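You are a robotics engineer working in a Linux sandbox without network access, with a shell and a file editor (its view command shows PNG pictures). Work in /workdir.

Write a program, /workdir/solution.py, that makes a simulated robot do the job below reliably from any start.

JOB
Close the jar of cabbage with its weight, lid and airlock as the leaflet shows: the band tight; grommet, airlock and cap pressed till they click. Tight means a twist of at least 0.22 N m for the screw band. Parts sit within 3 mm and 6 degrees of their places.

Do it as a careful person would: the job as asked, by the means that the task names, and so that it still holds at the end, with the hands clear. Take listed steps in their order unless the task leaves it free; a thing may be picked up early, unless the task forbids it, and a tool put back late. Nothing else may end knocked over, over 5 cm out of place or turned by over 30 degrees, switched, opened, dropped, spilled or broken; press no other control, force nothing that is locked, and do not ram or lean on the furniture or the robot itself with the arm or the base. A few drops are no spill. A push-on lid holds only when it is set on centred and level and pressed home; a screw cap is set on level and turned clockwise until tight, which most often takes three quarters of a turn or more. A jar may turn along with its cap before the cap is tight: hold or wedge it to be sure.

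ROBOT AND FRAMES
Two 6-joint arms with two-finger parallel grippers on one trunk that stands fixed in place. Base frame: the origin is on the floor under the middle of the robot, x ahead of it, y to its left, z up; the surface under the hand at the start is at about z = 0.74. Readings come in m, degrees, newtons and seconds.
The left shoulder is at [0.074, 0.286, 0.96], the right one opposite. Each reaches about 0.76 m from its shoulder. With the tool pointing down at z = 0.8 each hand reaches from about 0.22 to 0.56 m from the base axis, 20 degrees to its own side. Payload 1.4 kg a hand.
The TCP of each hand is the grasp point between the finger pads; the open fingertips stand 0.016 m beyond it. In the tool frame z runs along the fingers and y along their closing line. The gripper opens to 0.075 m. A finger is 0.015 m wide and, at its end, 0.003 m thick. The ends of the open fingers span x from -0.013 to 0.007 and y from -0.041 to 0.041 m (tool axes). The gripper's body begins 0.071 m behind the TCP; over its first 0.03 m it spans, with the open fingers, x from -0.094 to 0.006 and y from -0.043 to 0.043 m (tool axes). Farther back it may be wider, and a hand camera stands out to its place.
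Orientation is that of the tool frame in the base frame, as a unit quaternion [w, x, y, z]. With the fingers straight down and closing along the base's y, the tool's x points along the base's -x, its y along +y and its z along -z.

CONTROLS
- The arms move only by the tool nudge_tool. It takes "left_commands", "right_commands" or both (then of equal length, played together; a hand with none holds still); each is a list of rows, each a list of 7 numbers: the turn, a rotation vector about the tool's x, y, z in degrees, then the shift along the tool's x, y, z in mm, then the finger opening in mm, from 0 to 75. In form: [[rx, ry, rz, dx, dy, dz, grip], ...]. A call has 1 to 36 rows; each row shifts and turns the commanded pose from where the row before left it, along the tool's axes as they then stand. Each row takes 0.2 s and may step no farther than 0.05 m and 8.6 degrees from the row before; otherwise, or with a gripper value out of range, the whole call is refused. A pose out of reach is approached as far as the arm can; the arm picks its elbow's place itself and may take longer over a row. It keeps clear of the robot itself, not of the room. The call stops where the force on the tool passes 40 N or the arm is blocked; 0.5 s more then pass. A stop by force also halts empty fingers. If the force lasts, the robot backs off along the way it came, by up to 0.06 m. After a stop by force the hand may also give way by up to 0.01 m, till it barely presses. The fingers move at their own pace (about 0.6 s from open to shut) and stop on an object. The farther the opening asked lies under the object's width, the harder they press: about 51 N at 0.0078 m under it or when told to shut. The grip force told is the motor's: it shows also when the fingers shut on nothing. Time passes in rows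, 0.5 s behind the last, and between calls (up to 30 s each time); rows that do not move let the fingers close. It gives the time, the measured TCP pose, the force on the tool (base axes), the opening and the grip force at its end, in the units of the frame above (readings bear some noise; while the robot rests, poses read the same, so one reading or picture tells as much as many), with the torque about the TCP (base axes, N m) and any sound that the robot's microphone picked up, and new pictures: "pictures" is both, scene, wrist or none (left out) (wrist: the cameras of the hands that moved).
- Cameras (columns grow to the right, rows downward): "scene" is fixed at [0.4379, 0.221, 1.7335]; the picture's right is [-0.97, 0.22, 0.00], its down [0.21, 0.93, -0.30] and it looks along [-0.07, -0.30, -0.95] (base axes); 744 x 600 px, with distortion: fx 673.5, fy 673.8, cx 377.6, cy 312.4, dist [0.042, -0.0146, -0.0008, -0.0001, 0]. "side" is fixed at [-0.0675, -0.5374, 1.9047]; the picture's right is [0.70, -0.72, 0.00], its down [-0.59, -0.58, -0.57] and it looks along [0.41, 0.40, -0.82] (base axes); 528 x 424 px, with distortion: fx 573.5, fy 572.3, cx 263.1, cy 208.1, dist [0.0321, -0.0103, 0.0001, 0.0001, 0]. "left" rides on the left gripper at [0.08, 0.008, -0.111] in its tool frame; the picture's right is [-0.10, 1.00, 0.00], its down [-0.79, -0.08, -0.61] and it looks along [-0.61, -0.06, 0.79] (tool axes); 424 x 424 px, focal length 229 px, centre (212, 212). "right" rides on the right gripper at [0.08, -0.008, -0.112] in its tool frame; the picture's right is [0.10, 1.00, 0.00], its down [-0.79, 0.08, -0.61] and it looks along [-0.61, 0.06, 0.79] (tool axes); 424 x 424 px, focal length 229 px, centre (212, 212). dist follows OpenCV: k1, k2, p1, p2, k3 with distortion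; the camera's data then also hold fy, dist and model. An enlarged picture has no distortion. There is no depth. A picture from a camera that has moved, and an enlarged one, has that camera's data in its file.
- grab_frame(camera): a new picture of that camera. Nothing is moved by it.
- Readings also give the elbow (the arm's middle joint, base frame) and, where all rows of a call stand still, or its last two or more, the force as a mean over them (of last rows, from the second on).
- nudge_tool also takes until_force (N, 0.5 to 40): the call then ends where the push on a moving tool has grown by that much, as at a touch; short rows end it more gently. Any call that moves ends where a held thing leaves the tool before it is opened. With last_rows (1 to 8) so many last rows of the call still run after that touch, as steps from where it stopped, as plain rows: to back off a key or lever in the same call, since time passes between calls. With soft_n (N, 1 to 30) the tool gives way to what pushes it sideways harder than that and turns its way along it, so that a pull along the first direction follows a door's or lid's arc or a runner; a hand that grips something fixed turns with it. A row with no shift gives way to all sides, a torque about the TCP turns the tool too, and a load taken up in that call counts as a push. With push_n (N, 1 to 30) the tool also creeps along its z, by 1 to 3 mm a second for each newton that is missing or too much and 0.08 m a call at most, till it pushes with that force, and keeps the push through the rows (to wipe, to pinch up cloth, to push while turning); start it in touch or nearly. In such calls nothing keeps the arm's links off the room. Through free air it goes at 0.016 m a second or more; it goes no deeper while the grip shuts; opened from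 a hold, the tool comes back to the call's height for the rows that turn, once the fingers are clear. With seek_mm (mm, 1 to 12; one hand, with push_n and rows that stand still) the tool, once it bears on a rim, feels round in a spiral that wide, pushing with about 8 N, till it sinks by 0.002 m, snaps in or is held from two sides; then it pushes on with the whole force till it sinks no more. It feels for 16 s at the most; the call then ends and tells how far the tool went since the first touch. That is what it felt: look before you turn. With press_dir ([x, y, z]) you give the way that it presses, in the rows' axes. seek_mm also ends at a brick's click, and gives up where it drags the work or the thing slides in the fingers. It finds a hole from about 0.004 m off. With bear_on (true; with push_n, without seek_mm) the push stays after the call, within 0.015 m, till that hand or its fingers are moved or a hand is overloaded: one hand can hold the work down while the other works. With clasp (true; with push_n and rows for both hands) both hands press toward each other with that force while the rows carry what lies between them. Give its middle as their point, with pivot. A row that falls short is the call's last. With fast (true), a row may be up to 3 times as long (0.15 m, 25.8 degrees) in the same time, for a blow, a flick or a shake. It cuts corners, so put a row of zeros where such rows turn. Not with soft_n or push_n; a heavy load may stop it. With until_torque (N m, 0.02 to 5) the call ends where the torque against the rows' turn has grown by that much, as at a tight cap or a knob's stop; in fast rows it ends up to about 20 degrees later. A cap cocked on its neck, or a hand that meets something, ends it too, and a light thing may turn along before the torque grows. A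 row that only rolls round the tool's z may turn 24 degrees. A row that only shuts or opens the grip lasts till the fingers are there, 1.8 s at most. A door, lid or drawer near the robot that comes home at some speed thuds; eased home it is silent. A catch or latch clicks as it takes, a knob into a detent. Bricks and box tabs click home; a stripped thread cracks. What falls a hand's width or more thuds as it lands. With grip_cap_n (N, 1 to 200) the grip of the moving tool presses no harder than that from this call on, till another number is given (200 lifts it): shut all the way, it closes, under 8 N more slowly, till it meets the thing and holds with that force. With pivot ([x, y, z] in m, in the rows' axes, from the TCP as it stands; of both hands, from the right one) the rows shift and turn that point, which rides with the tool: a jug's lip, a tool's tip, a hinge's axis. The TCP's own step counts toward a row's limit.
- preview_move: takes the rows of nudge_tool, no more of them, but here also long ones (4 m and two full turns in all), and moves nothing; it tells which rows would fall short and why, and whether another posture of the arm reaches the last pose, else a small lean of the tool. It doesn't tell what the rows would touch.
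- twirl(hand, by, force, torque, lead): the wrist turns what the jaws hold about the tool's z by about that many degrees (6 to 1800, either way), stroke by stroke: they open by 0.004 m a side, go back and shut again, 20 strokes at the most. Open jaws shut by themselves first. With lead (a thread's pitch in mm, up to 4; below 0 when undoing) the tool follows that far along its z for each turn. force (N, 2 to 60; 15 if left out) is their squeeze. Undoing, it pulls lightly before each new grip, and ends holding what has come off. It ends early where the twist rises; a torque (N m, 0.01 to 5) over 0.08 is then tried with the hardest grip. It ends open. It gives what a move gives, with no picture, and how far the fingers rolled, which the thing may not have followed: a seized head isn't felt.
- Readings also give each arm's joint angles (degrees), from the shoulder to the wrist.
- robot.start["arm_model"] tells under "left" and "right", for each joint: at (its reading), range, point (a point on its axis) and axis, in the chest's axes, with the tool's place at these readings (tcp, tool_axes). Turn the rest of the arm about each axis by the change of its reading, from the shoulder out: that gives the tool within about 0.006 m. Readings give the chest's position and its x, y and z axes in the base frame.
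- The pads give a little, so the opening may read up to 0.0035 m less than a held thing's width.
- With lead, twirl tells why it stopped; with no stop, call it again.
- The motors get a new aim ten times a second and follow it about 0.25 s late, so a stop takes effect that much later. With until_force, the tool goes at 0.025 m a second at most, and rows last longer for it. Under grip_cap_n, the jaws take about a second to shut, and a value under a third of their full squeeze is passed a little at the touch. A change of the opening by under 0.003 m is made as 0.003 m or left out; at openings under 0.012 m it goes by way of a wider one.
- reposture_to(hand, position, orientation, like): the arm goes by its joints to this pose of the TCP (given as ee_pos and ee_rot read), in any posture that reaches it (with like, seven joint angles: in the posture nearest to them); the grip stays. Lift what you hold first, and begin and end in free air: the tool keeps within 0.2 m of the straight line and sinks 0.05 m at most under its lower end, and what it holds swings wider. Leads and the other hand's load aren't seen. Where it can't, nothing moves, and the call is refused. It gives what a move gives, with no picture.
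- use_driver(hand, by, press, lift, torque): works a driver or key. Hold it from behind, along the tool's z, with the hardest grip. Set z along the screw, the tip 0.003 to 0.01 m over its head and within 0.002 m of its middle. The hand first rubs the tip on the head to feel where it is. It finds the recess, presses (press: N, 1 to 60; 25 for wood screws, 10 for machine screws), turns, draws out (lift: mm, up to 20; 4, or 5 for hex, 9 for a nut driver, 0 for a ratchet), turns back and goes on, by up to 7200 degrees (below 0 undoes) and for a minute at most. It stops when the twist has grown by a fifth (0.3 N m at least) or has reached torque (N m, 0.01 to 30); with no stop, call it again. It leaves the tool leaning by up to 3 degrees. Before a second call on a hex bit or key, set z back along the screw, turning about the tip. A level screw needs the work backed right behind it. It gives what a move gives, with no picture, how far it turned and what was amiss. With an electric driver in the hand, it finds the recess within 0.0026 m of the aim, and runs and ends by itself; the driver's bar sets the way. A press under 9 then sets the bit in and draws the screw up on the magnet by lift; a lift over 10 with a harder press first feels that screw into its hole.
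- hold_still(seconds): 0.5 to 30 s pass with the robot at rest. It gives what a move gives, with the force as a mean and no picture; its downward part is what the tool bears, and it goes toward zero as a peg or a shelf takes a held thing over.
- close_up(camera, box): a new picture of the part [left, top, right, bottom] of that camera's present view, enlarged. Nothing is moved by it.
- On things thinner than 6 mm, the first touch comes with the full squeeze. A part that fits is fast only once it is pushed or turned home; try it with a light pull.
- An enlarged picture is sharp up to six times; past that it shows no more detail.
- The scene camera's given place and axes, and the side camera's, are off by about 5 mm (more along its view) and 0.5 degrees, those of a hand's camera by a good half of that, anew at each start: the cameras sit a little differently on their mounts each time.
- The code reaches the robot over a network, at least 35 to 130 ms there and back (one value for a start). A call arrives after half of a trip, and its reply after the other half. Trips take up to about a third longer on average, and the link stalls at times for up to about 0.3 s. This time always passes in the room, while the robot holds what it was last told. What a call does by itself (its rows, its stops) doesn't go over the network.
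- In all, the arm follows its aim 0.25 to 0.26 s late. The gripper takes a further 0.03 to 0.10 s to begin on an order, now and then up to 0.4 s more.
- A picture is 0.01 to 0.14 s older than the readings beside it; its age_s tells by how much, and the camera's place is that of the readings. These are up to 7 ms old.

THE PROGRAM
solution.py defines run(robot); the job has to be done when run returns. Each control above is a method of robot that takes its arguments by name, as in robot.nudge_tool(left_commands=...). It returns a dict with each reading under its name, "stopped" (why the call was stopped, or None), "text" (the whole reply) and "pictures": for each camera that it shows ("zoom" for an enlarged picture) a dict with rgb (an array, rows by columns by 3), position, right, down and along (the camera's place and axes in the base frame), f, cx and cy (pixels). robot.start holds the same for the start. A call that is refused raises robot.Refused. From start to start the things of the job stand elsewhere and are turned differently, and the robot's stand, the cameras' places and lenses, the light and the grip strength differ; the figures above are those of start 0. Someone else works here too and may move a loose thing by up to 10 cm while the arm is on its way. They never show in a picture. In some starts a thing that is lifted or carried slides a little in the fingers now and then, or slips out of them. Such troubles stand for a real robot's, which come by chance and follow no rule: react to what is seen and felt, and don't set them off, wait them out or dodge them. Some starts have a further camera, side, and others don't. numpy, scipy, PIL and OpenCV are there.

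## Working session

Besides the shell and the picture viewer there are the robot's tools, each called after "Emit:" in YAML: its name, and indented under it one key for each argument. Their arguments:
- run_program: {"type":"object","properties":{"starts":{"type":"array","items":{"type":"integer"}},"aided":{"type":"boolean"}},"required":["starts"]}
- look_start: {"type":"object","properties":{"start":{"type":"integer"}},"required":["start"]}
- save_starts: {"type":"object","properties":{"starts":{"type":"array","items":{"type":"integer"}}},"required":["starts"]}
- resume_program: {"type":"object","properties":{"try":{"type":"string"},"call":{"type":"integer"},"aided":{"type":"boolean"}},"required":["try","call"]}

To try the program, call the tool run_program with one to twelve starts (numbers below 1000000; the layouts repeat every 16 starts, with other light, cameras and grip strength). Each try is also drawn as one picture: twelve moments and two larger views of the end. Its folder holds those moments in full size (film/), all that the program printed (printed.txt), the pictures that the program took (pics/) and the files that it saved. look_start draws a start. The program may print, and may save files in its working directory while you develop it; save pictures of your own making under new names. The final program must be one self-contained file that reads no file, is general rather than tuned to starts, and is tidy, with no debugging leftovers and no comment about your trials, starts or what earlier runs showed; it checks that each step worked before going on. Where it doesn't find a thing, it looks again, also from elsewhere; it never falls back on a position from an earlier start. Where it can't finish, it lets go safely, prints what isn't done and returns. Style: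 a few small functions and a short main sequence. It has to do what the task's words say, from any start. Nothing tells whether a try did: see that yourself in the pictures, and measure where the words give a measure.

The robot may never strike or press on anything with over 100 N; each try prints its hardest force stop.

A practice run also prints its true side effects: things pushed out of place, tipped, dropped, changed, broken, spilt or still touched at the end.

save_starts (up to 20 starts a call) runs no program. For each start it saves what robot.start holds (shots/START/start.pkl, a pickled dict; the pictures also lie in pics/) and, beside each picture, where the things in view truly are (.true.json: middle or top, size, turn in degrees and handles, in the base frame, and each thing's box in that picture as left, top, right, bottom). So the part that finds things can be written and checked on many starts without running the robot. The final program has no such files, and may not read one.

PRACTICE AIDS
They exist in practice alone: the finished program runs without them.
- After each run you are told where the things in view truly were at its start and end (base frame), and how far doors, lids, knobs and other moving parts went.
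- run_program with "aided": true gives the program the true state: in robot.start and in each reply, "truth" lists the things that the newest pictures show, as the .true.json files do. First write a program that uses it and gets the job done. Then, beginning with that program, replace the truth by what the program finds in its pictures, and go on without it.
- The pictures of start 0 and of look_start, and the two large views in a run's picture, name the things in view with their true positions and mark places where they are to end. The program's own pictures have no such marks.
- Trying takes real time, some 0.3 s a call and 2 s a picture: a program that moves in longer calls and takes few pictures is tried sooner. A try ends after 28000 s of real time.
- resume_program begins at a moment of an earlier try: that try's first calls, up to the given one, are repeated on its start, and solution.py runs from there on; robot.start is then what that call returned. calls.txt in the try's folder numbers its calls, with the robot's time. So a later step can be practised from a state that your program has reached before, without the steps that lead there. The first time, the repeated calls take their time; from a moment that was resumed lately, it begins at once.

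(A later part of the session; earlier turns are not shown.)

```bash
cd /workdir; wc -l src/*.py; cat src/f_arm.py
```

```text
  138 src/a_geom.py
  184 src/b_shapes.py
  179 src/c_view.py
   47 src/d_parts.py
  217 src/e_room.py
  271 src/f_arm.py
  145 src/g_plan.py
  183 src/h_find.py
  247 src/i_handle.py
  264 src/j_fasten.py
 1875 total
# ---------------------------------------------------------------- moving an arm

Load = namedtuple('Load', 'name pose width opening')  # a held part, its pose in the tool frame, and its grasp
FINGERTIPS = np.array([6, 0, 16]) * MM  # between the fingers' foremost corners
LINK = 0.05  # the radius of the balls that enclose an arm's links


def hand_balls(opening):
    """Balls (x, y, z, radius) in the tool frame that enclose the gripper and its camera, with a margin."""
    balls = []
    for z in (16, 12, 8, 3, -3, -10, -19, -30, -42, -56):
        back, thick = Fingers.section(z)
        balls += [(x, s * (opening / 2 / MM + y), z, (16 - z) / 16) for s in (1, -1) for y in (0, thick)
                  for x in np.linspace(back, 6, 3 + int(-back / 14))]
    balls += [(x, y, -86, 22) for x in (-82, -57, -32, -7) for y in (-32, 0, 32)]
    balls += [(-44, 0, -120, 42), (-44, 0, -160, 42), (20, 0, -128, 16), (55, 0, -125, 16), (92, 0, -122, 26)]
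    return np.array(balls) * MM


class Arm(Camera):
    """One arm with its camera: where it is told to be, where it truly is, and what it holds."""

    def __init__(self, robot, side):
        super().__init__(robot, side)
        self.side, self.other, self.clicks, self.mishaps = side, None, 0, []
        self.note(robot.start)
        self.aim, self.meant, self.grip, self.load = self.joints, self.joints, self.width, None
        self.offsets, self.lead, self.sightings = np.zeros(6), np.zeros(6), []
        self.mount = self.told_mount = np.linalg.inv(fk(side, self.joints)) @ self.told

    def note(self, reply):
        self.reply, self.width = reply, reply[self.side + '_width']
        self.joints = ik(self.side, read_pose(reply, self.side))
        heard = reply.get('heard') or ''
        self.clicks += heard.count('snap') + heard.count('click') - heard.count('pop')

    @property
    def gripping(self):
        return self.reply[self.side + '_grip_force'] > 3 and self.width > MM

    def pose(self, q=None):
        """The true pose of the tool when the joints read q."""
        return shifted(fk(self.side, (self.joints if q is None else q) + self.offsets), self.shift)

    @property
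    def goal(self):
        """Where the command means the tool to be."""
        return self.pose(self.meant)

    @property
    def tip(self):
        """The middle of the held part, or else the fingertips."""
        return carry(self.pose(), self.load.pose[:3, 3] if self.load else FINGERTIPS)

    def solve(self, T):
        return ik(self.side, shifted(T, -self.shift)) - self.offsets

    @property
    def limits(self):
        """The least and the greatest readings at which the joints are within their range, as read and in truth."""
        return LIMITS[:, 0] - np.minimum(self.offsets, 0), LIMITS[:, 1] - np.maximum(self.offsets, 0)

    def leeway(self, q):
        """How far the joints are from their limits and the elbow from being stretched."""
        low, high = self.limits
        return np.minimum(np.minimum(q - low, high - q).min(-1), 0.6 * (q[..., 2] - 32 * RAD))

    def strength(self, q, point):
        """The greatest downward force at a point that the joints keep up without counting as blocked."""
        levers = [np.cross(F[..., :3, :3] @ axis, point - self.shift - F[..., :3, 3])[..., 2]
                  for F, axis in zip(chain(self.side, q + self.offsets), AXES)]
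        leads = -np.stack(levers, -1) / STIFFNESS
        spare = np.where(leads > 0, LIMITS[:, 1] - q, q - LIMITS[:, 0])
        return (np.minimum(spare, 0.185) / (np.abs(leads) + 1e-9)).min(-1)

    def misgiving(self, q):
        """How near postures are to those in which a step has just gone wrong."""
        return sum(np.exp(-norm(q - posture) ** 2 / 0.4) for posture in self.mishaps)

    def links(self, q):
        """Centres of balls that enclose the forearm and the wrist's motors."""
        elbow, wrist, knuckle = chain(self.side, q + self.offsets)[2:5]
        forearm = elbow[..., None, :3, 3] + np.linspace(0, 1, 5)[:, None] * (wrist - elbow)[..., None, :3, 3]
        return np.concatenate([forearm, carry(knuckle, np.outer([0, 0.06], UP))], -2) + self.shift

    def elbow_room(self, room, q):
        return room.gap(self.links(q)).min(-1) - LINK

    def balls(self, q):
        """Centres and radii of balls that enclose the arm, the hand and its load."""
        hand, load, links = hand_balls(self.grip), self.load, self.links(q)
        if load:
            hand = np.r_[hand, np.pad(carry(load.pose, SHAPES[load.name].hull[::2]), ((0, 0), (0, 1)))]
        return np.concatenate([carry(self.pose(q), hand[:, :3]), links], -2), np.r_[hand[:, 3], [LINK] * links.shape[-2]]

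    def clearance(self, room, q):
        """The least gap between the arm in the postures q and all around it."""
        centres, radii = self.balls(q)
        theirs, their_radii = self.other.balls(self.other.joints)
        distance, nearest = cKDTree(theirs).query(centres, distance_upper_bound=0.17)
        return (np.minimum(room.gap(centres), distance - np.r_[their_radii, 0][nearest] - 0.025) - radii).min(-1)

    def play(self, path, pace=30 * MM, **options):
        """Runs the command through these postures, pace a row at most. Tells whether it got to the end."""
        aims = [self.aim]
        for q in path:
            poses = fk(self.side, np.linspace(aims[-1], q, 9))
            step = 8 * np.abs([difference(A, B) for A, B in zip(poses, poses[1:])]).max(0)
            aims += list(np.linspace(aims[-1], q, 2 + int(max(norm(step[:3]) / pace, norm(step[3:]) / min(0.12, 6 * pace))))[1:])
        poses = fk(self.side, np.array(aims))
        steps = np.linalg.inv(poses[:-1]) @ poses[1:]
        rows = np.c_[rotvec(steps[:, :3, :3]) / RAD, steps[:, :3, 3] / MM, np.full(len(steps), np.clip(self.grip / MM, 0, 75))]
        for first in range(0, len(rows), 36):
            self.note(self.robot.nudge_tool(**{self.side + '_commands': rows[first:first + 36].tolist()}, **options))
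            if self.reply['stopped'] or 'now the measured one' in self.reply['text']:
                self.aim, self.meant, self.lead = self.joints, self.joints, np.zeros(6)
                return False
        self.aim, self.meant = aims[-1], aims[-1] - self.lead
        return True

    def move(self, path, pace=30 * MM, **options):
        if not self.play(path, pace, **options):
            raise Failed(f'the {self.side} arm was stopped: {self.reply["stopped"] or "out of reach"}')

    def glide(self, T, pace=8 * MM):
        """Moves the tool straight to T."""
        path = self.solve(between(self.goal, T, np.linspace(0, 1, 2 + int(norm(difference(T, self.goal)[:3]) / pace))[1:]))
        if norm(difference(T, self.pose(np.clip(path[-1], *self.limits)))[:3]) > 3 * MM:
            raise Failed(f'the {self.side} arm does not reach')
        self.move(np.clip(np.clip(path, *self.limits) + self.lead, *(LIMITS + [RAD, -RAD]).T), 1.5 * pace)

    def settle(self, T, tolerance=0.8 * MM, tries=10, push=np.inf):
        """Brings the tool to T against the joints' friction and sag, unless something pushes it up this hard."""
        self.glide(T)
        for _ in range(tries):
            error = difference(T, self.pose())
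            if norm(error * [1, 1, 0.7, 0.03, 0.03, 0.03]) < tolerance or self.reply[self.side + '_force'][2] > push:
                break
            self.correct(error)
            self.glide(T)

    def correct(self, error):
        """Lets the command lead the goal by this much more, sparing the shoulder, which sticks the most."""
        J, weights = jacobian(self.side, self.joints), np.repeat([1, 0.01], 3)
        step = np.linalg.solve(J.T * weights @ J + np.diag([0, 0.01, 0, 0, 0, 0]) + 1e-5 * np.eye(6), J.T * weights @ error)
        self.lead = np.clip(self.lead + step, -3 * RAD, 3 * RAD)

    def bear(self, poses, force, point, ahead=0.0):
        """Runs the tool through poses, but at its present height less ahead, pressing down at a point by its joints' springs."""
        path = []
        for T in poses:
            T = shifted(T, UP * ((self.pose() - T)[2, 3] - ahead))
            q, wrench = self.solve(T), -force * np.r_[UP, np.cross(point - T[:3, 3], UP)]
            path.append(q + self.lead + jacobian(self.side, q + self.offsets).T @ wrench / STIFFNESS)
        return self.play(path, 12 * MM)

    def relax(self):
        self.play([self.joints + self.lead], 10 * MM)

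    def set_grip(self, opening, force=None):
        self.grip = opening
        self.play([self.aim], **({'grip_cap_n': force} if force else {}))

    def detours(self, q, toward):
        """The posture q, postures above it, behind it and beside it toward another, and a tucked one."""
        T = self.pose(q)
        directions = np.array([UP, -T[:3, 2], unit((self.pose(toward) - T)[:3, 3] * [1, 1, 0])])
        shifts = [(50, 0, 0), (110, 0, 0), (0, 60, 0), (70, 60, 0), (180, 40, 0), (250, 100, 0), (20, 0, 85)]
        ways = self.solve(shifted(T, shifts @ directions * MM))
        return [q, *ways[self.leeway(ways) > 2 * RAD], np.r_[q[0], np.radians([-15, 85, 70, 0, 0])]]

    def route(self, room, goal):
        """The shortest way to a posture that keeps well clear of everything, or None."""
        stops = [self.detours(self.joints, goal), self.detours(goal, self.joints)]
        ends = np.array([self.joints, goal])
        tight = self.clearance(room, ends)

        @cache
        def berth(a, b):
            """The widest berth that a leg keeps, allowing for its ends being near to things."""
            postures = np.linspace(a, b, 2 + int(np.abs(np.subtract(a, b)).max() / (2 * RAD)))
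            gaps, away = self.clearance(room, postures), norm(self.pose(postures)[:, None, :3, 3] - self.pose(ends)[:, :3, 3])
            return np.maximum(gaps, ((gaps[:, None] - tight + 0.15 * abs(tight) + MM) / (7 * away + 1e-6)).max(1)).min()

        ways = sorted(([ends[0], a, b, goal] for a, b in product(*stops)),
                      key=lambda way: norm(np.diff(way, axis=0) * [2, 2, 2, 1, 1, 0.5]).sum())
        for wanted, way in product((0.035, 0.015, 0.005), ways):
            if all(berth(tuple(a), tuple(b)) > wanted for a, b in zip(way, way[1:])):
                return way[1:]

    def travel(self, room, *goals):
        """Goes to the first of these postures to which there is a clear way."""
        way = next(filter(None, (self.route(room, goal) for goal in goals)), None)
        if way is None:
            raise Failed(f'the {self.side} arm has no clear way')
        self.lead = np.zeros(6)
        self.move(np.repeat(way, 2, 0)[:-1])
        if np.abs(self.joints - self.aim).max() > 2 * RAD:
            self.aim = self.joints
            self.move(way[-1:])

    def park(self, room):
        """Gets out of the way and out of the cameras' sight; a load stays over the table."""
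        rest = np.radians([25, 5, 95, 70, 0, 0] if self.load else [80, -15, 95, 70, 0, 0]) * [SIDES[self.side], 1, 1, 1, 1, 1]
        if np.abs(self.joints - rest).max() > 3 * RAD:
            self.travel(room, rest)

    def vantages(self, room, point, dips, distances):
        """Postures from which the hand's camera sees a point, and its lines of sight."""
        az, dip, distance = (v.ravel() for v in np.meshgrid(np.arange(-120, 121, 10) * RAD, np.radians(dips), distances))
        sights = heading(az) * np.cos(dip)[:, None] - UP * np.sin(dip)[:, None]
        R = leaning(az, 68 * RAD - dip)
        q = self.solve(frame(R, point - distance[:, None] * sights - R @ self.mount[:3, 3]))
        good = np.flatnonzero(self.leeway(q) > 5 * RAD)
        good = good[self.clearance(room, q[good]) > 0.02] if len(good) else good
        return q[good], sights[good]

    def place(self, told=None):
        if told is not None:
            self.joints = ik(self.side, told @ np.linalg.inv(self.told_mount))
        return self.pose() @ self.mount

    def screens(self):
        return [(Fingers(arm.width), arm.pose()) for arm in (self, self.other)]

    def find_fingers(self):
        """Corrects the camera's place on the hand by the outline of the fingers."""
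        self.set_grip(0.04)
        view = self.look(self.pose()[:3, 3], 0.04)
        T, fingers, view.screens = self.pose(), Fingers(self.width), []
        tried = sweep(view, fingers, [shifted(T, view.R[:, 2] * d * MM) for d in (-6, -3, 0, 3, 6)], 0.01)
        match = max((fit([view], fingers, S, belief(0.005, 1e-4)) for S in tried), key=lambda m: m.evidence)
        if match.share > 0.4:
            self.mount = shifted(self.mount, (T - match.pose)[:3, 3] @ T[:3, :3])

    def find_itself(self, room):
        """Corrects the arm's pose by the boards that its camera sees from near by."""
        if self.sightings:
            self.calibrate()
        view, count = self.look().favour(COLOURS[BOARDS[0]]), len(self.sightings)
        view.screens += [(SHAPES[name], T) for name, T in room.items() if name in PARTS + ['jar']]
        doubt = 0.07 if not count else 0.03 if count < 3 else 0.01
        for name, T in room.ground().items():
            board, sight = SHAPES[name], T[:3, 3] - view.eye
            if norm(sight) < 0.5 and unit(sight)[2] < -0.4 and view.outline(board, T)[-1] > 0.45:
                turns = [turned(T, UP * a * doubt, T[:3, 3]) for a in np.linspace(-2, 2, 9)]
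                tried = sweep(view, board, [shifted(S, view.R[:, 2] * d * doubt) for S in turns for d in (-0.3, 0, 0.3)], doubt)
                prior = belief(0.4 * doubt, 1.5 * doubt, 1.5 * doubt)
                match = max((fit([view], board, S, prior, slack=4 * MM) for S in tried[:3]), key=lambda m: m.evidence)
                match = fit([view], board, match.pose, prior)
                if match.share > 0.7:
                    self.sightings.append((self.joints, np.linalg.inv(self.pose()) @ match.pose, T))
        if len(self.sightings) > count:
            self.calibrate()
            view.camera = self.place()
            self.gains = self.gains * balance(view, room)

    def calibrate(self):
        """Fits joint offsets and a shift to the sightings, those from postures like the present one counting most."""
        q, seen, true = map(np.array, zip(*self.sightings))
        spread = np.outer(0.4 + norm(q - self.joints), [2 * MM, 2 * MM, 1.2 * MM, 0.004, 0.004, 0.008])

        def misfit(x):
            T = shifted(fk(self.side, q + x[:6]), x[6:]) @ seen
            errors = np.c_[(T - true)[:, :3, 3], rotvec(T[:, :3, :3] @ np.swapaxes(true[:, :3, :3], 1, 2))]
            return np.r_[(errors / spread).ravel(), x / np.r_[np.radians([1.5, 1.5, 1.5, 5, 5, 5]), [0.02] * 3]]

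        x = least_squares(misfit, np.r_[self.offsets, self.shift], loss='soft_l1').x
        self.offsets, self.shift = x[:6], x[6:]
```

```bash
cd /workdir; cat src/i_handle.py src/j_fasten.py
```

```text
# ---------------------------------------------------------------- looking at the jar's top

def with_load(room, arm):
    return Room(room, **{arm.load.name: arm.pose() @ arm.load.pose}) if arm.load else room


def watch(arm, room, point):
    """Puts an arm's camera where it sees a point from the side of the other one's."""
    theirs = unit((point - arm.other.place()[:3, 3]) * [1, 1, 0])
    arm.grip = 0.075
    postures, sights = arm.vantages(room, point, [10, 20, 30], [0.24, 0.28, 0.33, 0.38])
    if not len(postures):
        raise Failed(f'the {arm.side} arm finds no place to watch from')
    distances = norm((arm.pose(postures) @ arm.mount)[:, :3, 3] - point)
    cost = (sights @ theirs) ** 2 + 2 * distances + 0.2 * postures[:, 4] ** 2 + np.abs(sights[:, 2] + 0.34)
    cost += 0.3 * arm.misgiving(postures)
    arm.travel(room, *postures[np.argsort(cost)[:40:8]])


def register(arm, room, reach, top):
    """A picture of the jar from its neck up to the height top, by which the arm's position is corrected."""
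    (stack, T), low = room.stack(), TABLE + 0.125
    view = arm.look(np.r_[T[:2, 3], (low + top) / 2], max(0.055, (top - low) / 2 + 0.008) + 0.5 * reach)
    view.screens += [(SHAPES[a.load.name], a.pose() @ a.load.pose) for a in (arm, arm.other) if a.load]
    depths = np.linspace(-1, 1, 7 if reach > 0.01 else 3) * reach
    tried = sweep(view, stack, [shifted(T, unit(T[:3, 3] - view.eye) * depth) for depth in depths], reach, 0.3)
    matches = [fit([view], stack, S, belief(0.005, 0.01)) for S in [T, *tried[:len(depths) // 2]]]
    match = max(matches, key=lambda m: m.evidence - 0.35 * norm((m.pose - T)[:3, 3]) / reach)
    if match.share < 0.38:
        raise Failed('the jar is not seen where it was')
    arm.shift = arm.shift + (T - match.pose)[:3, 3]
    view.camera = arm.place()
    return view


def measure(views, room, name, reach, turns=np.zeros((1, 3))):
    """The pose of a part on or over the jar that lies within reach of where it is thought to be, perhaps turned."""
    shape, T, matches = SHAPES[name], room[name], []
    for view in views:
        view.screens = [s for s in view.screens if isinstance(s[0], Fingers)]
        view.screens += [(SHAPES[other], room[other]) for other in room.stacked() if other != name]
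    if reach < 2 * MM:
        return fit(views, shape, T, belief([reach, reach, 0.3 * reach], 0.01, axis=T[:3, 2]), slack=MM)
    for T, distance, tried in ((T, reach / 4, turns[:1]), (T, reach, turns)):
        for view in views * 2:
            T = sweep(view, shape, [turned(T, turn, T[:3, 3]) for turn in tried], distance, 0.25)[0]
        T = fit(views, shape, T, belief(distance, 0.1, axis=T[:3, 2]), slack=2 * MM).pose
        matches.append(fit(views, shape, T, belief(distance, 0.1, axis=T[:3, 2]), slack=0.7 * MM))
    return max(matches, key=lambda match: match.evidence)


def off_seat(room, name):
    """How far a part is beside its seat (mm), how high its foot is (mm), and its tilt (degrees)."""
    offset = (room[name] - seat_pose(room, name, 0))[:3, 3] / MM
    return norm(offset[:2]), offset[2], angle(room[name][:3, 2], UP) / RAD


def seated(room, name):
    """Whether a part is in its seat, though perhaps not yet pressed or screwed home."""
    if name not in room.stacked():
        return False
    (aside, height, tilt), seat, play = off_seat(room, name), SEATS[name], 2 if name == 'bell' else 1
    return aside < 3 * play and tilt < 6 * play and seat.home - 3 < height < min(seat.entered, seat.home + 9)


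def inspect(cell, name, height, reach):
    """Measures how a part sits on the jar, both hands' cameras being in place; forgets it if it isn't seen there."""
    room = Room(cell.room, **{name: seat_pose(cell.room, name, height)})
    cell.room.pop(name, None)
    views = [register(arm, room, reach, room.stack()[1][2, 3] + 0.03) for arm in cell.arms]
    match = measure(views, room, name, 10 * MM, np.r_[[[0, 0, 0]], 0.2 * heading(np.arange(6) * np.pi / 3)])
    if match.share < 0.5:
        raise Failed(f'the {name} is not seen on the jar')
    cell.room[name] = match.pose


def gather(cell):
    """Brings both hands' cameras to the jar's top."""
    for arm in cell.arms:
        watch(arm, cell.room, cell.room.stack()[1][:3, 3])


# ---------------------------------------------------------------- taking a part and putting it down

def nearest_spin(T, G, tool):
    """The tool pose with the grasp G on a part at T, spun about the part's axis so as to be nearest to a given one."""
    M = G[:3, :3] @ tool[:3, :3].T @ T[:3, :3]
    return T @ frame(rot(UP * np.arctan2(M[0, 1] - M[1, 0], M[0, 0] + M[1, 1]))) @ G


def aim_at(arm, room, name):
    """Corrects the arm's pose and the part's by pictures from the hand."""
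    if name in room.stacked():
        return register(arm, room, 0.018, mouth(room, name)[2] + 0.01)
    arm.find_itself(room)
    view, shape = arm.look_at(room, name, 0.02), SHAPES[name]
    T = room.rested(name, sweep(view, shape, [room[name]], 0.015, 0.3)[0], view.eye)
    match = fit([view], shape, T, belief([0.005, 0.005, 0.002], 0.02, axis=T[:3, 2]))
    if match.share < 0.45:
        raise Failed(f'the {name} is not where it was')
    room[name] = match.pose


def reach_for(room, name, move):
    """Puts the open fingers around a part; gives the tool's pose."""
    arm, tool = move.arm, room[name] @ move.pick
    arm.other.park(room)
    arm.grip = move.opening
    arm.travel(room, arm.solve(backed(tool, 0.06)))
    aim_at(arm, room, name)
    tool = nearest_spin(room[name], move.pick, tool)
    arm.settle(backed(tool, 0.025), 1.5 * MM)
    arm.settle(backed(tool, 0.003), 1.5 * MM)
    arm.settle(tool, tries=4, push=4)
    return tool


def take(room, name, move):
    arm, tool = move.arm, reach_for(room, name, move)
    arm.set_grip(max(move.width - 0.005, 0), SQUEEZE[name])
    arm.play([arm.aim] * 2)
    if not arm.gripping or arm.width > move.width + 0.003:
        arm.set_grip(move.opening)
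        raise Failed(f'the fingers did not get the {name}')
    arm.load = Load(name, np.linalg.inv(move.pick), move.width, move.opening)
    del room[name]
    arm.glide(shifted(tool, 0.04 * UP))


def held_way(arm):
    return Grasps(spun(np.linalg.inv(arm.load.pose))[None], np.array([arm.load.width]), np.array([arm.load.opening]), None)


def lower(arm, T, guided=0.0):
    """Lowers the tool to T, or till a light push moves it no farther; the last stretch may be guided. Gives what is left."""
    force, left = 0, (arm.pose() - T)[2, 3]
    while left > 0.5 * MM and force < 6:
        if not arm.bear([T], force, arm.tip, min(left, 3 * MM)):
            raise Failed(f'the {arm.side} hand could not be lowered')
        before, left = left, (arm.pose() - T)[2, 3]
        arm.correct((0.5 if left > guided else 0.15) * difference(T, arm.pose()) * [1, 1, 0, 0.5, 0.5, 0.5])
        force += before - left < MM
    arm.relax()
    return left


def let_go(arm, room):
    load, arm.load = arm.load, None
    room[load.name] = arm.pose() @ load.pose
    arm.set_grip(load.opening)
    arm.glide(backed(arm.goal, 0.06))


def set_down(arm, room, places):
    """Sets the held part down in the handiest of some poses; tells whether any was within reach."""
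    way = held_way(arm)
    values = np.array([rate([arm], room, way, T)[0, 0] - norm((T - arm.pose())[:2, 3]) for T in places])
    if not np.isfinite(values).any():
        return False
    place, spin = np.unravel_index(values.argmax(), values.shape)
    tool = places[place] @ way.poses[0, spin]
    arm.travel(room, arm.solve(shifted(tool, 0.04 * UP)))
    arm.find_itself(room)
    arm.settle(shifted(tool, 0.008 * UP), 1.5 * MM)
    lower(arm, shifted(tool, -0.002 * UP), 0.005)
    let_go(arm, room)
    return True


def put_aside(arm, room):
    """Sets the held part down wherever it can be: at rest if possible, else tilted and low over the ground."""
    name = arm.load.name
    for tilts, drop in ((None, 0), (None, 0.01), ([25, 50], 0.005), ([25, 50, 75, 110, 145], 0.025)):
        if set_down(arm, room, rests(room, name, tilts, drop)):
            return
    raise Failed(f'there is no place to set the {name} down')


# ---------------------------------------------------------------- bringing a part to its seat

def sight(arm, room, reach):
    """Measures where the held part is with respect to its seat, looking again more widely if need be."""
    name, base = arm.load.name, SEATS[arm.load.name].base
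    for reach in (reach, 0.012):
        views = [register(a, room, reach, mouth(with_load(room, arm), name)[2]) for a in (arm, arm.other)]
        if base != 'jar':
            room[base] = measure(views, with_load(room, arm), base, MM).pose
        match = measure(views, with_load(room, arm), name, reach, np.outer([0, -0.12, 0.12, -0.25, 0.25], arm.pose()[:3, 1]))
        if match.share > 0.45:
            arm.load = arm.load._replace(pose=np.linalg.inv(arm.pose()) @ match.pose)
            return
    raise Failed(f'the {name} is not seen in the fingers')


def over(arm, room, height):
    """The tool pose at which the held part is upright over its seat, its foot at this height."""
    return nearest_spin(seat_pose(room, arm.load.name, height), np.linalg.inv(arm.load.pose), arm.goal)


def line_up(arm, room):
    """Brings the held part over its seat, and the other hand's camera beside it."""
    name, way = arm.load.name, held_way(arm)
    values = rate_seat([arm], room, way, name)[0, 0]
    spins = [spin for spin in np.argsort(-values) if values[spin] > -np.inf]
    arm.travel(room, *arm.solve(seat_pose(room, name, SEATS[name].touch + 15) @ way.poses[0, spins[:9:3]]))
    register(arm, room, 0.018, mouth(with_load(room, arm), name)[2])
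    watch(arm.other, with_load(room, arm), mouth(room, SEATS[name].base))
    sight(arm, room, 0.018)
    arm.settle(over(arm, room, SEATS[name].touch + 10), 1.5 * MM)


def centre(arm, room, height):
    """Moves and measures till the held part is upright over its seat."""
    for _ in range(6):
        arm.settle(over(arm, room, height), 0.7 * MM)
        sight(arm, room, 0.005)
        error = difference(over(arm, room, 0), arm.pose())
        if norm(error[:2]) < 0.7 * MM and norm(error[3:5]) < 1.5 * RAD:
            return


def insert(arm, room):
    """Lowers the held part into its seat and lets it go there."""
    name, seat = arm.load.name, SEATS[arm.load.name]
    for _ in range(3):
        centre(arm, room, seat.touch + 5)
        left = lower(arm, over(arm, room, seat.release), (seat.touch - seat.release) * MM)
        if seat.release + left / MM < seat.entered:
            return let_go(arm, room)
        arm.glide(over(arm, room, seat.touch + 10))
    raise Failed(f'the {name} does not go in')


def deliver(cell, arm):
    """Puts the held part into its seat; after a mishap that leaves it in the fingers, looks round and tries once more."""
    try:
        line_up(arm, cell.room)
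        insert(arm, cell.room)
    except Failed as mishap:
        if not (arm.load and arm.gripping):
            raise
        cell.pause(mishap)
        take_stock(cell)
        line_up(arm, cell.room)
        insert(arm, cell.room)


# ---------------------------------------------------------------- pressing and screwing home

# the opening, how far the fingertips reach down into the body, the least, best and greatest lean, and the count of clicks
# when the part is home; the body is pressed by its tube
Touch = namedtuple('Touch', 'opening depth leans clicks', defaults=[0])
TOUCHES = {'grommet': Touch(0.013, 0, (7.5, 18, 50), 1), 'body': Touch(0, 0.018, (20, 28, 45), 2),
           'bell': Touch(0, 0.015, (27, 32, 37)), 'cap': Touch(0.008, 0, (7.5, 18, 50), 3)}
PRESSED = ('grommet', 'body', 'cap')
TAPER = np.array([0.51, 0, 0.86])  # from the middle of the shut fingers to their tips


def pressing_pose(arms, room, top, touch, shift=0.02 * UP):
    """The arm and the tool pose, free also when shifted, that can press hardest at or under a point, and that force."""
    az, lean = (v.ravel() for v in np.meshgrid(np.arange(-180, 180, 5) * RAD, np.arange(touch.leans[0], touch.leans[2] + 1, 2.5)))
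    R, options = leaning(az, lean * RAD), []
    poses, hand = frame(R, top - R @ (FINGERTIPS - touch.depth * TAPER)), hand_balls(touch.opening)
    both = np.array([poses, shifted(poses, shift + touch.depth * UP)])
    free = (room.gap(carry(both, hand[:, :3])) - hand[:, 3]).min((0, 2)) > 0
    for arm in arms:
        q = arm.solve(both)
        force = np.minimum(arm.strength(q[0], top), 34 if touch.clicks else 10)
        spare = np.minimum(arm.leeway(q), 4 * arm.elbow_room(room, q)).min(0)
        value = force - np.interp(lean, touch.leans, [3, 0, 8]) + 30 * np.minimum(spare, 0.12) - 5 * arm.misgiving(q[0])
        options += [(value[i], arm, poses[i], force[i]) for i in np.flatnonzero(free & (spare > 2 * RAD))]
    if not options:
        raise Failed('no fingertip gets there')
    return max(options, key=lambda option: option[0])[1:]


def poise(arm, room, tool, touch):
    """Brings the fingertips to just over the jar's top, checking their place on the way; gives a pose to go back to."""
    above = [shifted(tool, UP * (touch.depth + gap)) for gap in (0.02, 0.005, 0.004)]
    arm.other.park(room)
    arm.grip = touch.opening
    arm.travel(room, arm.solve(above[0]))
    for T, reach in zip(above, (0.015, 0.005, 0.003)):
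        arm.settle(T)
        register(arm, room, reach, carry(tool, FINGERTIPS)[2] + touch.depth + 0.02)
    arm.settle(above[-1], 0.6 * MM)
    if touch.depth:
        arm.settle(shifted(tool, 0.007 * UP), MM, 4, push=4)
    return above[0]


def press_home(cell, name):
    """Presses a part down with the fingertips, harder and harder, till it clicks."""
    room, top, touch = cell.room, mouth(cell.room, name), TOUCHES[name]
    arm, tool, most = pressing_pose(cell.arms, room.without(name), top, touch)
    above = poise(arm, room, tool, touch)
    arm.glide(shifted(tool, -0.004 * UP), 2 * MM)
    for force in np.arange(2, min(1.5 * most, 37), 2):
        height = (arm.pose() - tool)[2, 3]
        missed = height < -0.015 or force == 8 and height > 0.005
        if cell.clicks >= touch.clicks or missed or not arm.bear([tool] * 2, force, top):
            break
    arm.relax()
    arm.set_grip(0)
    arm.glide(above)
    if cell.clicks < touch.clicks:
        raise Failed(f'the {name} did not click')


def draw_along(arm, tool, way):
    """Sets the fingertips down on something, draws them along a level way and lifts them off."""
    arm.settle(shifted(tool, 0.004 * UP), 0.5 * MM)
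    for force in np.arange(0.5, 5, 0.5):
        if (arm.pose() - tool)[2, 3] > 0.7 * MM:
            arm.bear([tool], force, arm.tip, MM)
    start, lead = arm.pose(), arm.lead
    for step in range(1, 30):
        T = shifted(start, way * min(1, step * 4 * MM / norm(way)))
        if not arm.bear([T], 3.5, arm.tip) or norm((arm.pose() - start)[:2, 3] - way[:2]) < 0.25 * norm(way):
            break
        arm.correct(0.5 * difference(T, arm.pose()) * [1, 1, 0, 0.5, 0.5, 0.5])
    end, arm.lead = arm.pose(), lead
    arm.bear([end], 3, arm.tip)
    arm.glide(shifted(end, 0.03 * UP))


def centre_bell(cell):
    """Slides the bell, which hangs loose in the body, toward the middle of its tube."""
    room, touch = cell.room, TOUCHES['bell']
    way = 1.4 * (mouth(room, 'body') - mouth(room, 'bell')) * [1, 1, 0]
    arm, tool, _ = pressing_pose(cell.arms, room.without('bell').without('body'), mouth(room, 'body') - way / 2, touch)
    poise(arm, room, tool, touch)
    draw_along(arm, tool, way)


def drag(cell, name):
    """Draws a part that can't be grasped into the open, with the fingertips resting on it or in it."""
    room, others = cell.room, cell.room.without(name)
    middle, ways = room[name][:3, 3], 0.04 * heading(np.arange(12) * np.pi / 6)
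    top = np.r_[middle[:2], carry(room[name], SHAPES[name].hull)[:, 2].max()]
    gaps = [SHAPES[other].gap(carry(np.linalg.inv(T), middle + np.array([ways / 2, ways]))) for other, T in others.items()]
    way = ways[np.argmax(np.minimum(gaps, 0.06).sum((0, 1)) - 0.6 * norm((middle + ways)[:, :2] - [0.42, 0]))]
    arm, tool, _ = pressing_pose(cell.arms, others, top, Touch(0, 0, (5, 18, 70)), way)
    arm.other.park(room)
    arm.grip = 0
    arm.travel(room, arm.solve(shifted(tool, 0.05 * UP)))
    aim_at(arm, room, name)
    draw_along(arm, shifted(tool, room[name][:3, 3] - middle), way)
    room[name] = shifted(room[name], 0.7 * way)


def longest_stroke(arms, room):
    """The grasp with which the band can be turned farthest while pressed down, and by how many radians."""
    ways, T, options = grasps('band'), seat_pose(room, 'band', SEATS['band'].home + 2), []
    wanted = (ways.merit > -0.6) & (ways.poses[:, 0, 2, 2] < -0.6)
    for arm, values in zip(arms, rate(arms, room.without('band'), ways, T, wanted)):
        q = arm.solve(T @ ways.poses)
        good = (values > -np.inf) & (arm.leeway(q) > 4 * RAD) & (arm.strength(q, T[:3, 3]) > 22)
        good &= np.abs(q - np.roll(q, 1, 1)).max(2) < 1
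        runs = np.cumprod([np.roll(good, k, 1) for k in range(18)], 0).sum(0)
        value = np.minimum(runs, 13) + 5 * ways.merit[:, None]
        w, spin = np.unravel_index(value.argmax(), value.shape)
        options.append((Move(value[w, spin], arm, ways.width[w], ways.opening[w], ways.poses[w, spin], None), runs[w, spin] - 1))
    move, steps = max(options, key=lambda option: option[0].value)
    if steps < 2:
        raise Failed('no hand can turn the band')
    return move, steps * 12 * RAD


def tight(twists):
    """Whether the twists read so far show 0.22 N m, with a margin for the wrist's friction."""
    return np.clip(np.subtract(twists, 0.3), 0, 0.06).sum() > 0.11


def turn_stroke(arm, start, axis, stroke, twists):
    """Turns the gripped band clockwise, pressing down so that the jar stays, and notes the twists. Gives the angle turned."""
    for turn in np.arange(0, stroke + 1e-6, 6 * RAD)[1:]:
        borne = arm.bear([turned(start, -turn * UP, axis)], 20 if max(twists) > 0.2 else 16, axis)
        twists.append(arm.reply[arm.side + '_ft_torque'][2] * borne)
        if not borne or tight(twists) or (arm.pose() - start)[2, 3] < -0.015:
            break
    return turn


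def screw_band(cell):
    """Turns the band stroke by stroke till it is tight, following the jar if that creeps."""
    room = cell.room
    move, stroke = longest_stroke(cell.arms, room)
    arm, axis, total, twists = move.arm, room['band'][:3, 3], 0, [0]
    room['band'] = frame(p=axis)
    start = reach_for(room, 'band', move)
    lowest = start[2, 3] - (off_seat(room, 'band')[1] - SEATS['band'].home) * MM
    while total < 5 * np.pi:
        arm.set_grip(0, 200)
        if abs(arm.width - move.width) > 0.005:
            break
        turn = turn_stroke(arm, start, axis, stroke, twists)
        arm.relax()
        creep = (arm.pose() - turned(start, -turn * UP, axis))[:3, 3] * [1, 1, 0]
        arm.set_grip(move.opening)
        if norm(creep) > 3 * MM:
            start, axis = shifted(start, creep), axis + creep
            room.update({name: shifted(room[name], creep) for name in room.stacked()})
        if tight(twists):
            return arm.glide(backed(arm.goal, 0.04))
        total += turn
        start = shifted(start, -UP * min(turn / (2 * np.pi) * 4 * MM, max(start[2, 3] - lowest, 0)))
        arm.move(arm.solve(np.array([turned(start, -a * UP, axis) for a in np.linspace(turn, 0, 12)])) + arm.lead)
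        arm.settle(start, 1.2 * MM, 4)
    arm.set_grip(move.opening)
    raise Failed('the band does not get tight')


# ---------------------------------------------------------------- the job

def look_for(cell, name):
    """Finds a part: on the jar, unless it is known to be elsewhere, and then on the table."""
    take_stock(cell)
    if name not in cell.room or name in cell.room.stacked():
        gather(cell)
        try:
            return inspect(cell, name, SEATS[name].home, 0.018)
        except Failed as mishap:
            cell.pause(mishap)
    locate(cell, name)


def work_on(cell, name, goes_left):
    """Takes a part as far toward its place as one go allows; tells whether it is home."""
    room, seat = cell.room, SEATS[name]
    look_for(cell, name)
    if not seated(room, name):
        move = plan(cell.arms, room, name)
        if move is None:
            drag(cell, name)
            return False
        take(room, name, move)
        if move.place is not None:
            set_down(move.arm, room, [move.place])
            return False
        deliver(cell, move.arm)
        inspect(cell, name, min(seat.release, seat.home + 5) if name in ('band', *PRESSED) else seat.home, 0.006)
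    if not seated(room, name):
        raise Failed(f'the {name} sits askew')
    if name == 'bell' and goes_left > 3 and norm((mouth(room, 'bell') - mouth(room, 'body'))[:2]) > 2.3 * MM:
        centre_bell(cell)
        return False
    if name in ('band', *PRESSED):
        screw_band(cell) if name == 'band' else press_home(cell, name)
        take_stock(cell)
        gather(cell)
        inspect(cell, name, seat.home, 0.018)
        if not seated(room, name) or off_seat(room, name)[1] > seat.home + 2.5:
            raise Failed(f'the {name} is not home')
    return True


def free_hands(cell):
    """Notes a part that has slipped out, and sets down one that is still held."""
    room = cell.room
    for arm in cell.arms:
        if arm.load and not arm.gripping:
            name = arm.load.name
            if name in with_load(room, arm).stacked():
                room[name] = seat_pose(room, name, SEATS[name].home)
            arm.load = None
    for arm in cell.arms:
        if arm.load:
            take_stock(cell)
            put_aside(arm, room)


def install(cell, name):
    """Works on a part till it is home, starting afresh after each mishap."""
    cell.part = name
    for arm in cell.arms:
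        arm.mishaps.clear()
    for goes_left in range(12, 0, -1):
        try:
            free_hands(cell)
            if work_on(cell, name, goes_left):
                return
        except (Failed, cell.refusal) as mishap:
            cell.pause(mishap)
    raise Failed(f'the {name} could not be put in place')


def withdraw(cell):
    """Lets go of what is held and takes the hands away, as far as that can be done."""
    for step in (free_hands, Cell.park):
        try:
            step(cell)
        except (Failed, cell.refusal) as mishap:
            print(mishap)


def run(robot):
    cell, left = Cell(robot), list(PARTS)
    try:
        survey(cell)
        for arm in cell.arms:
            warm_up(arm, cell.room)
        for name in PARTS:
            install(cell, name)
            left.remove(name)
        print('the jar is closed')
    except (Failed, robot.Refused) as reason:
        print(f'{reason}; not done: {", ".join(left)}')
    withdraw(cell)
```

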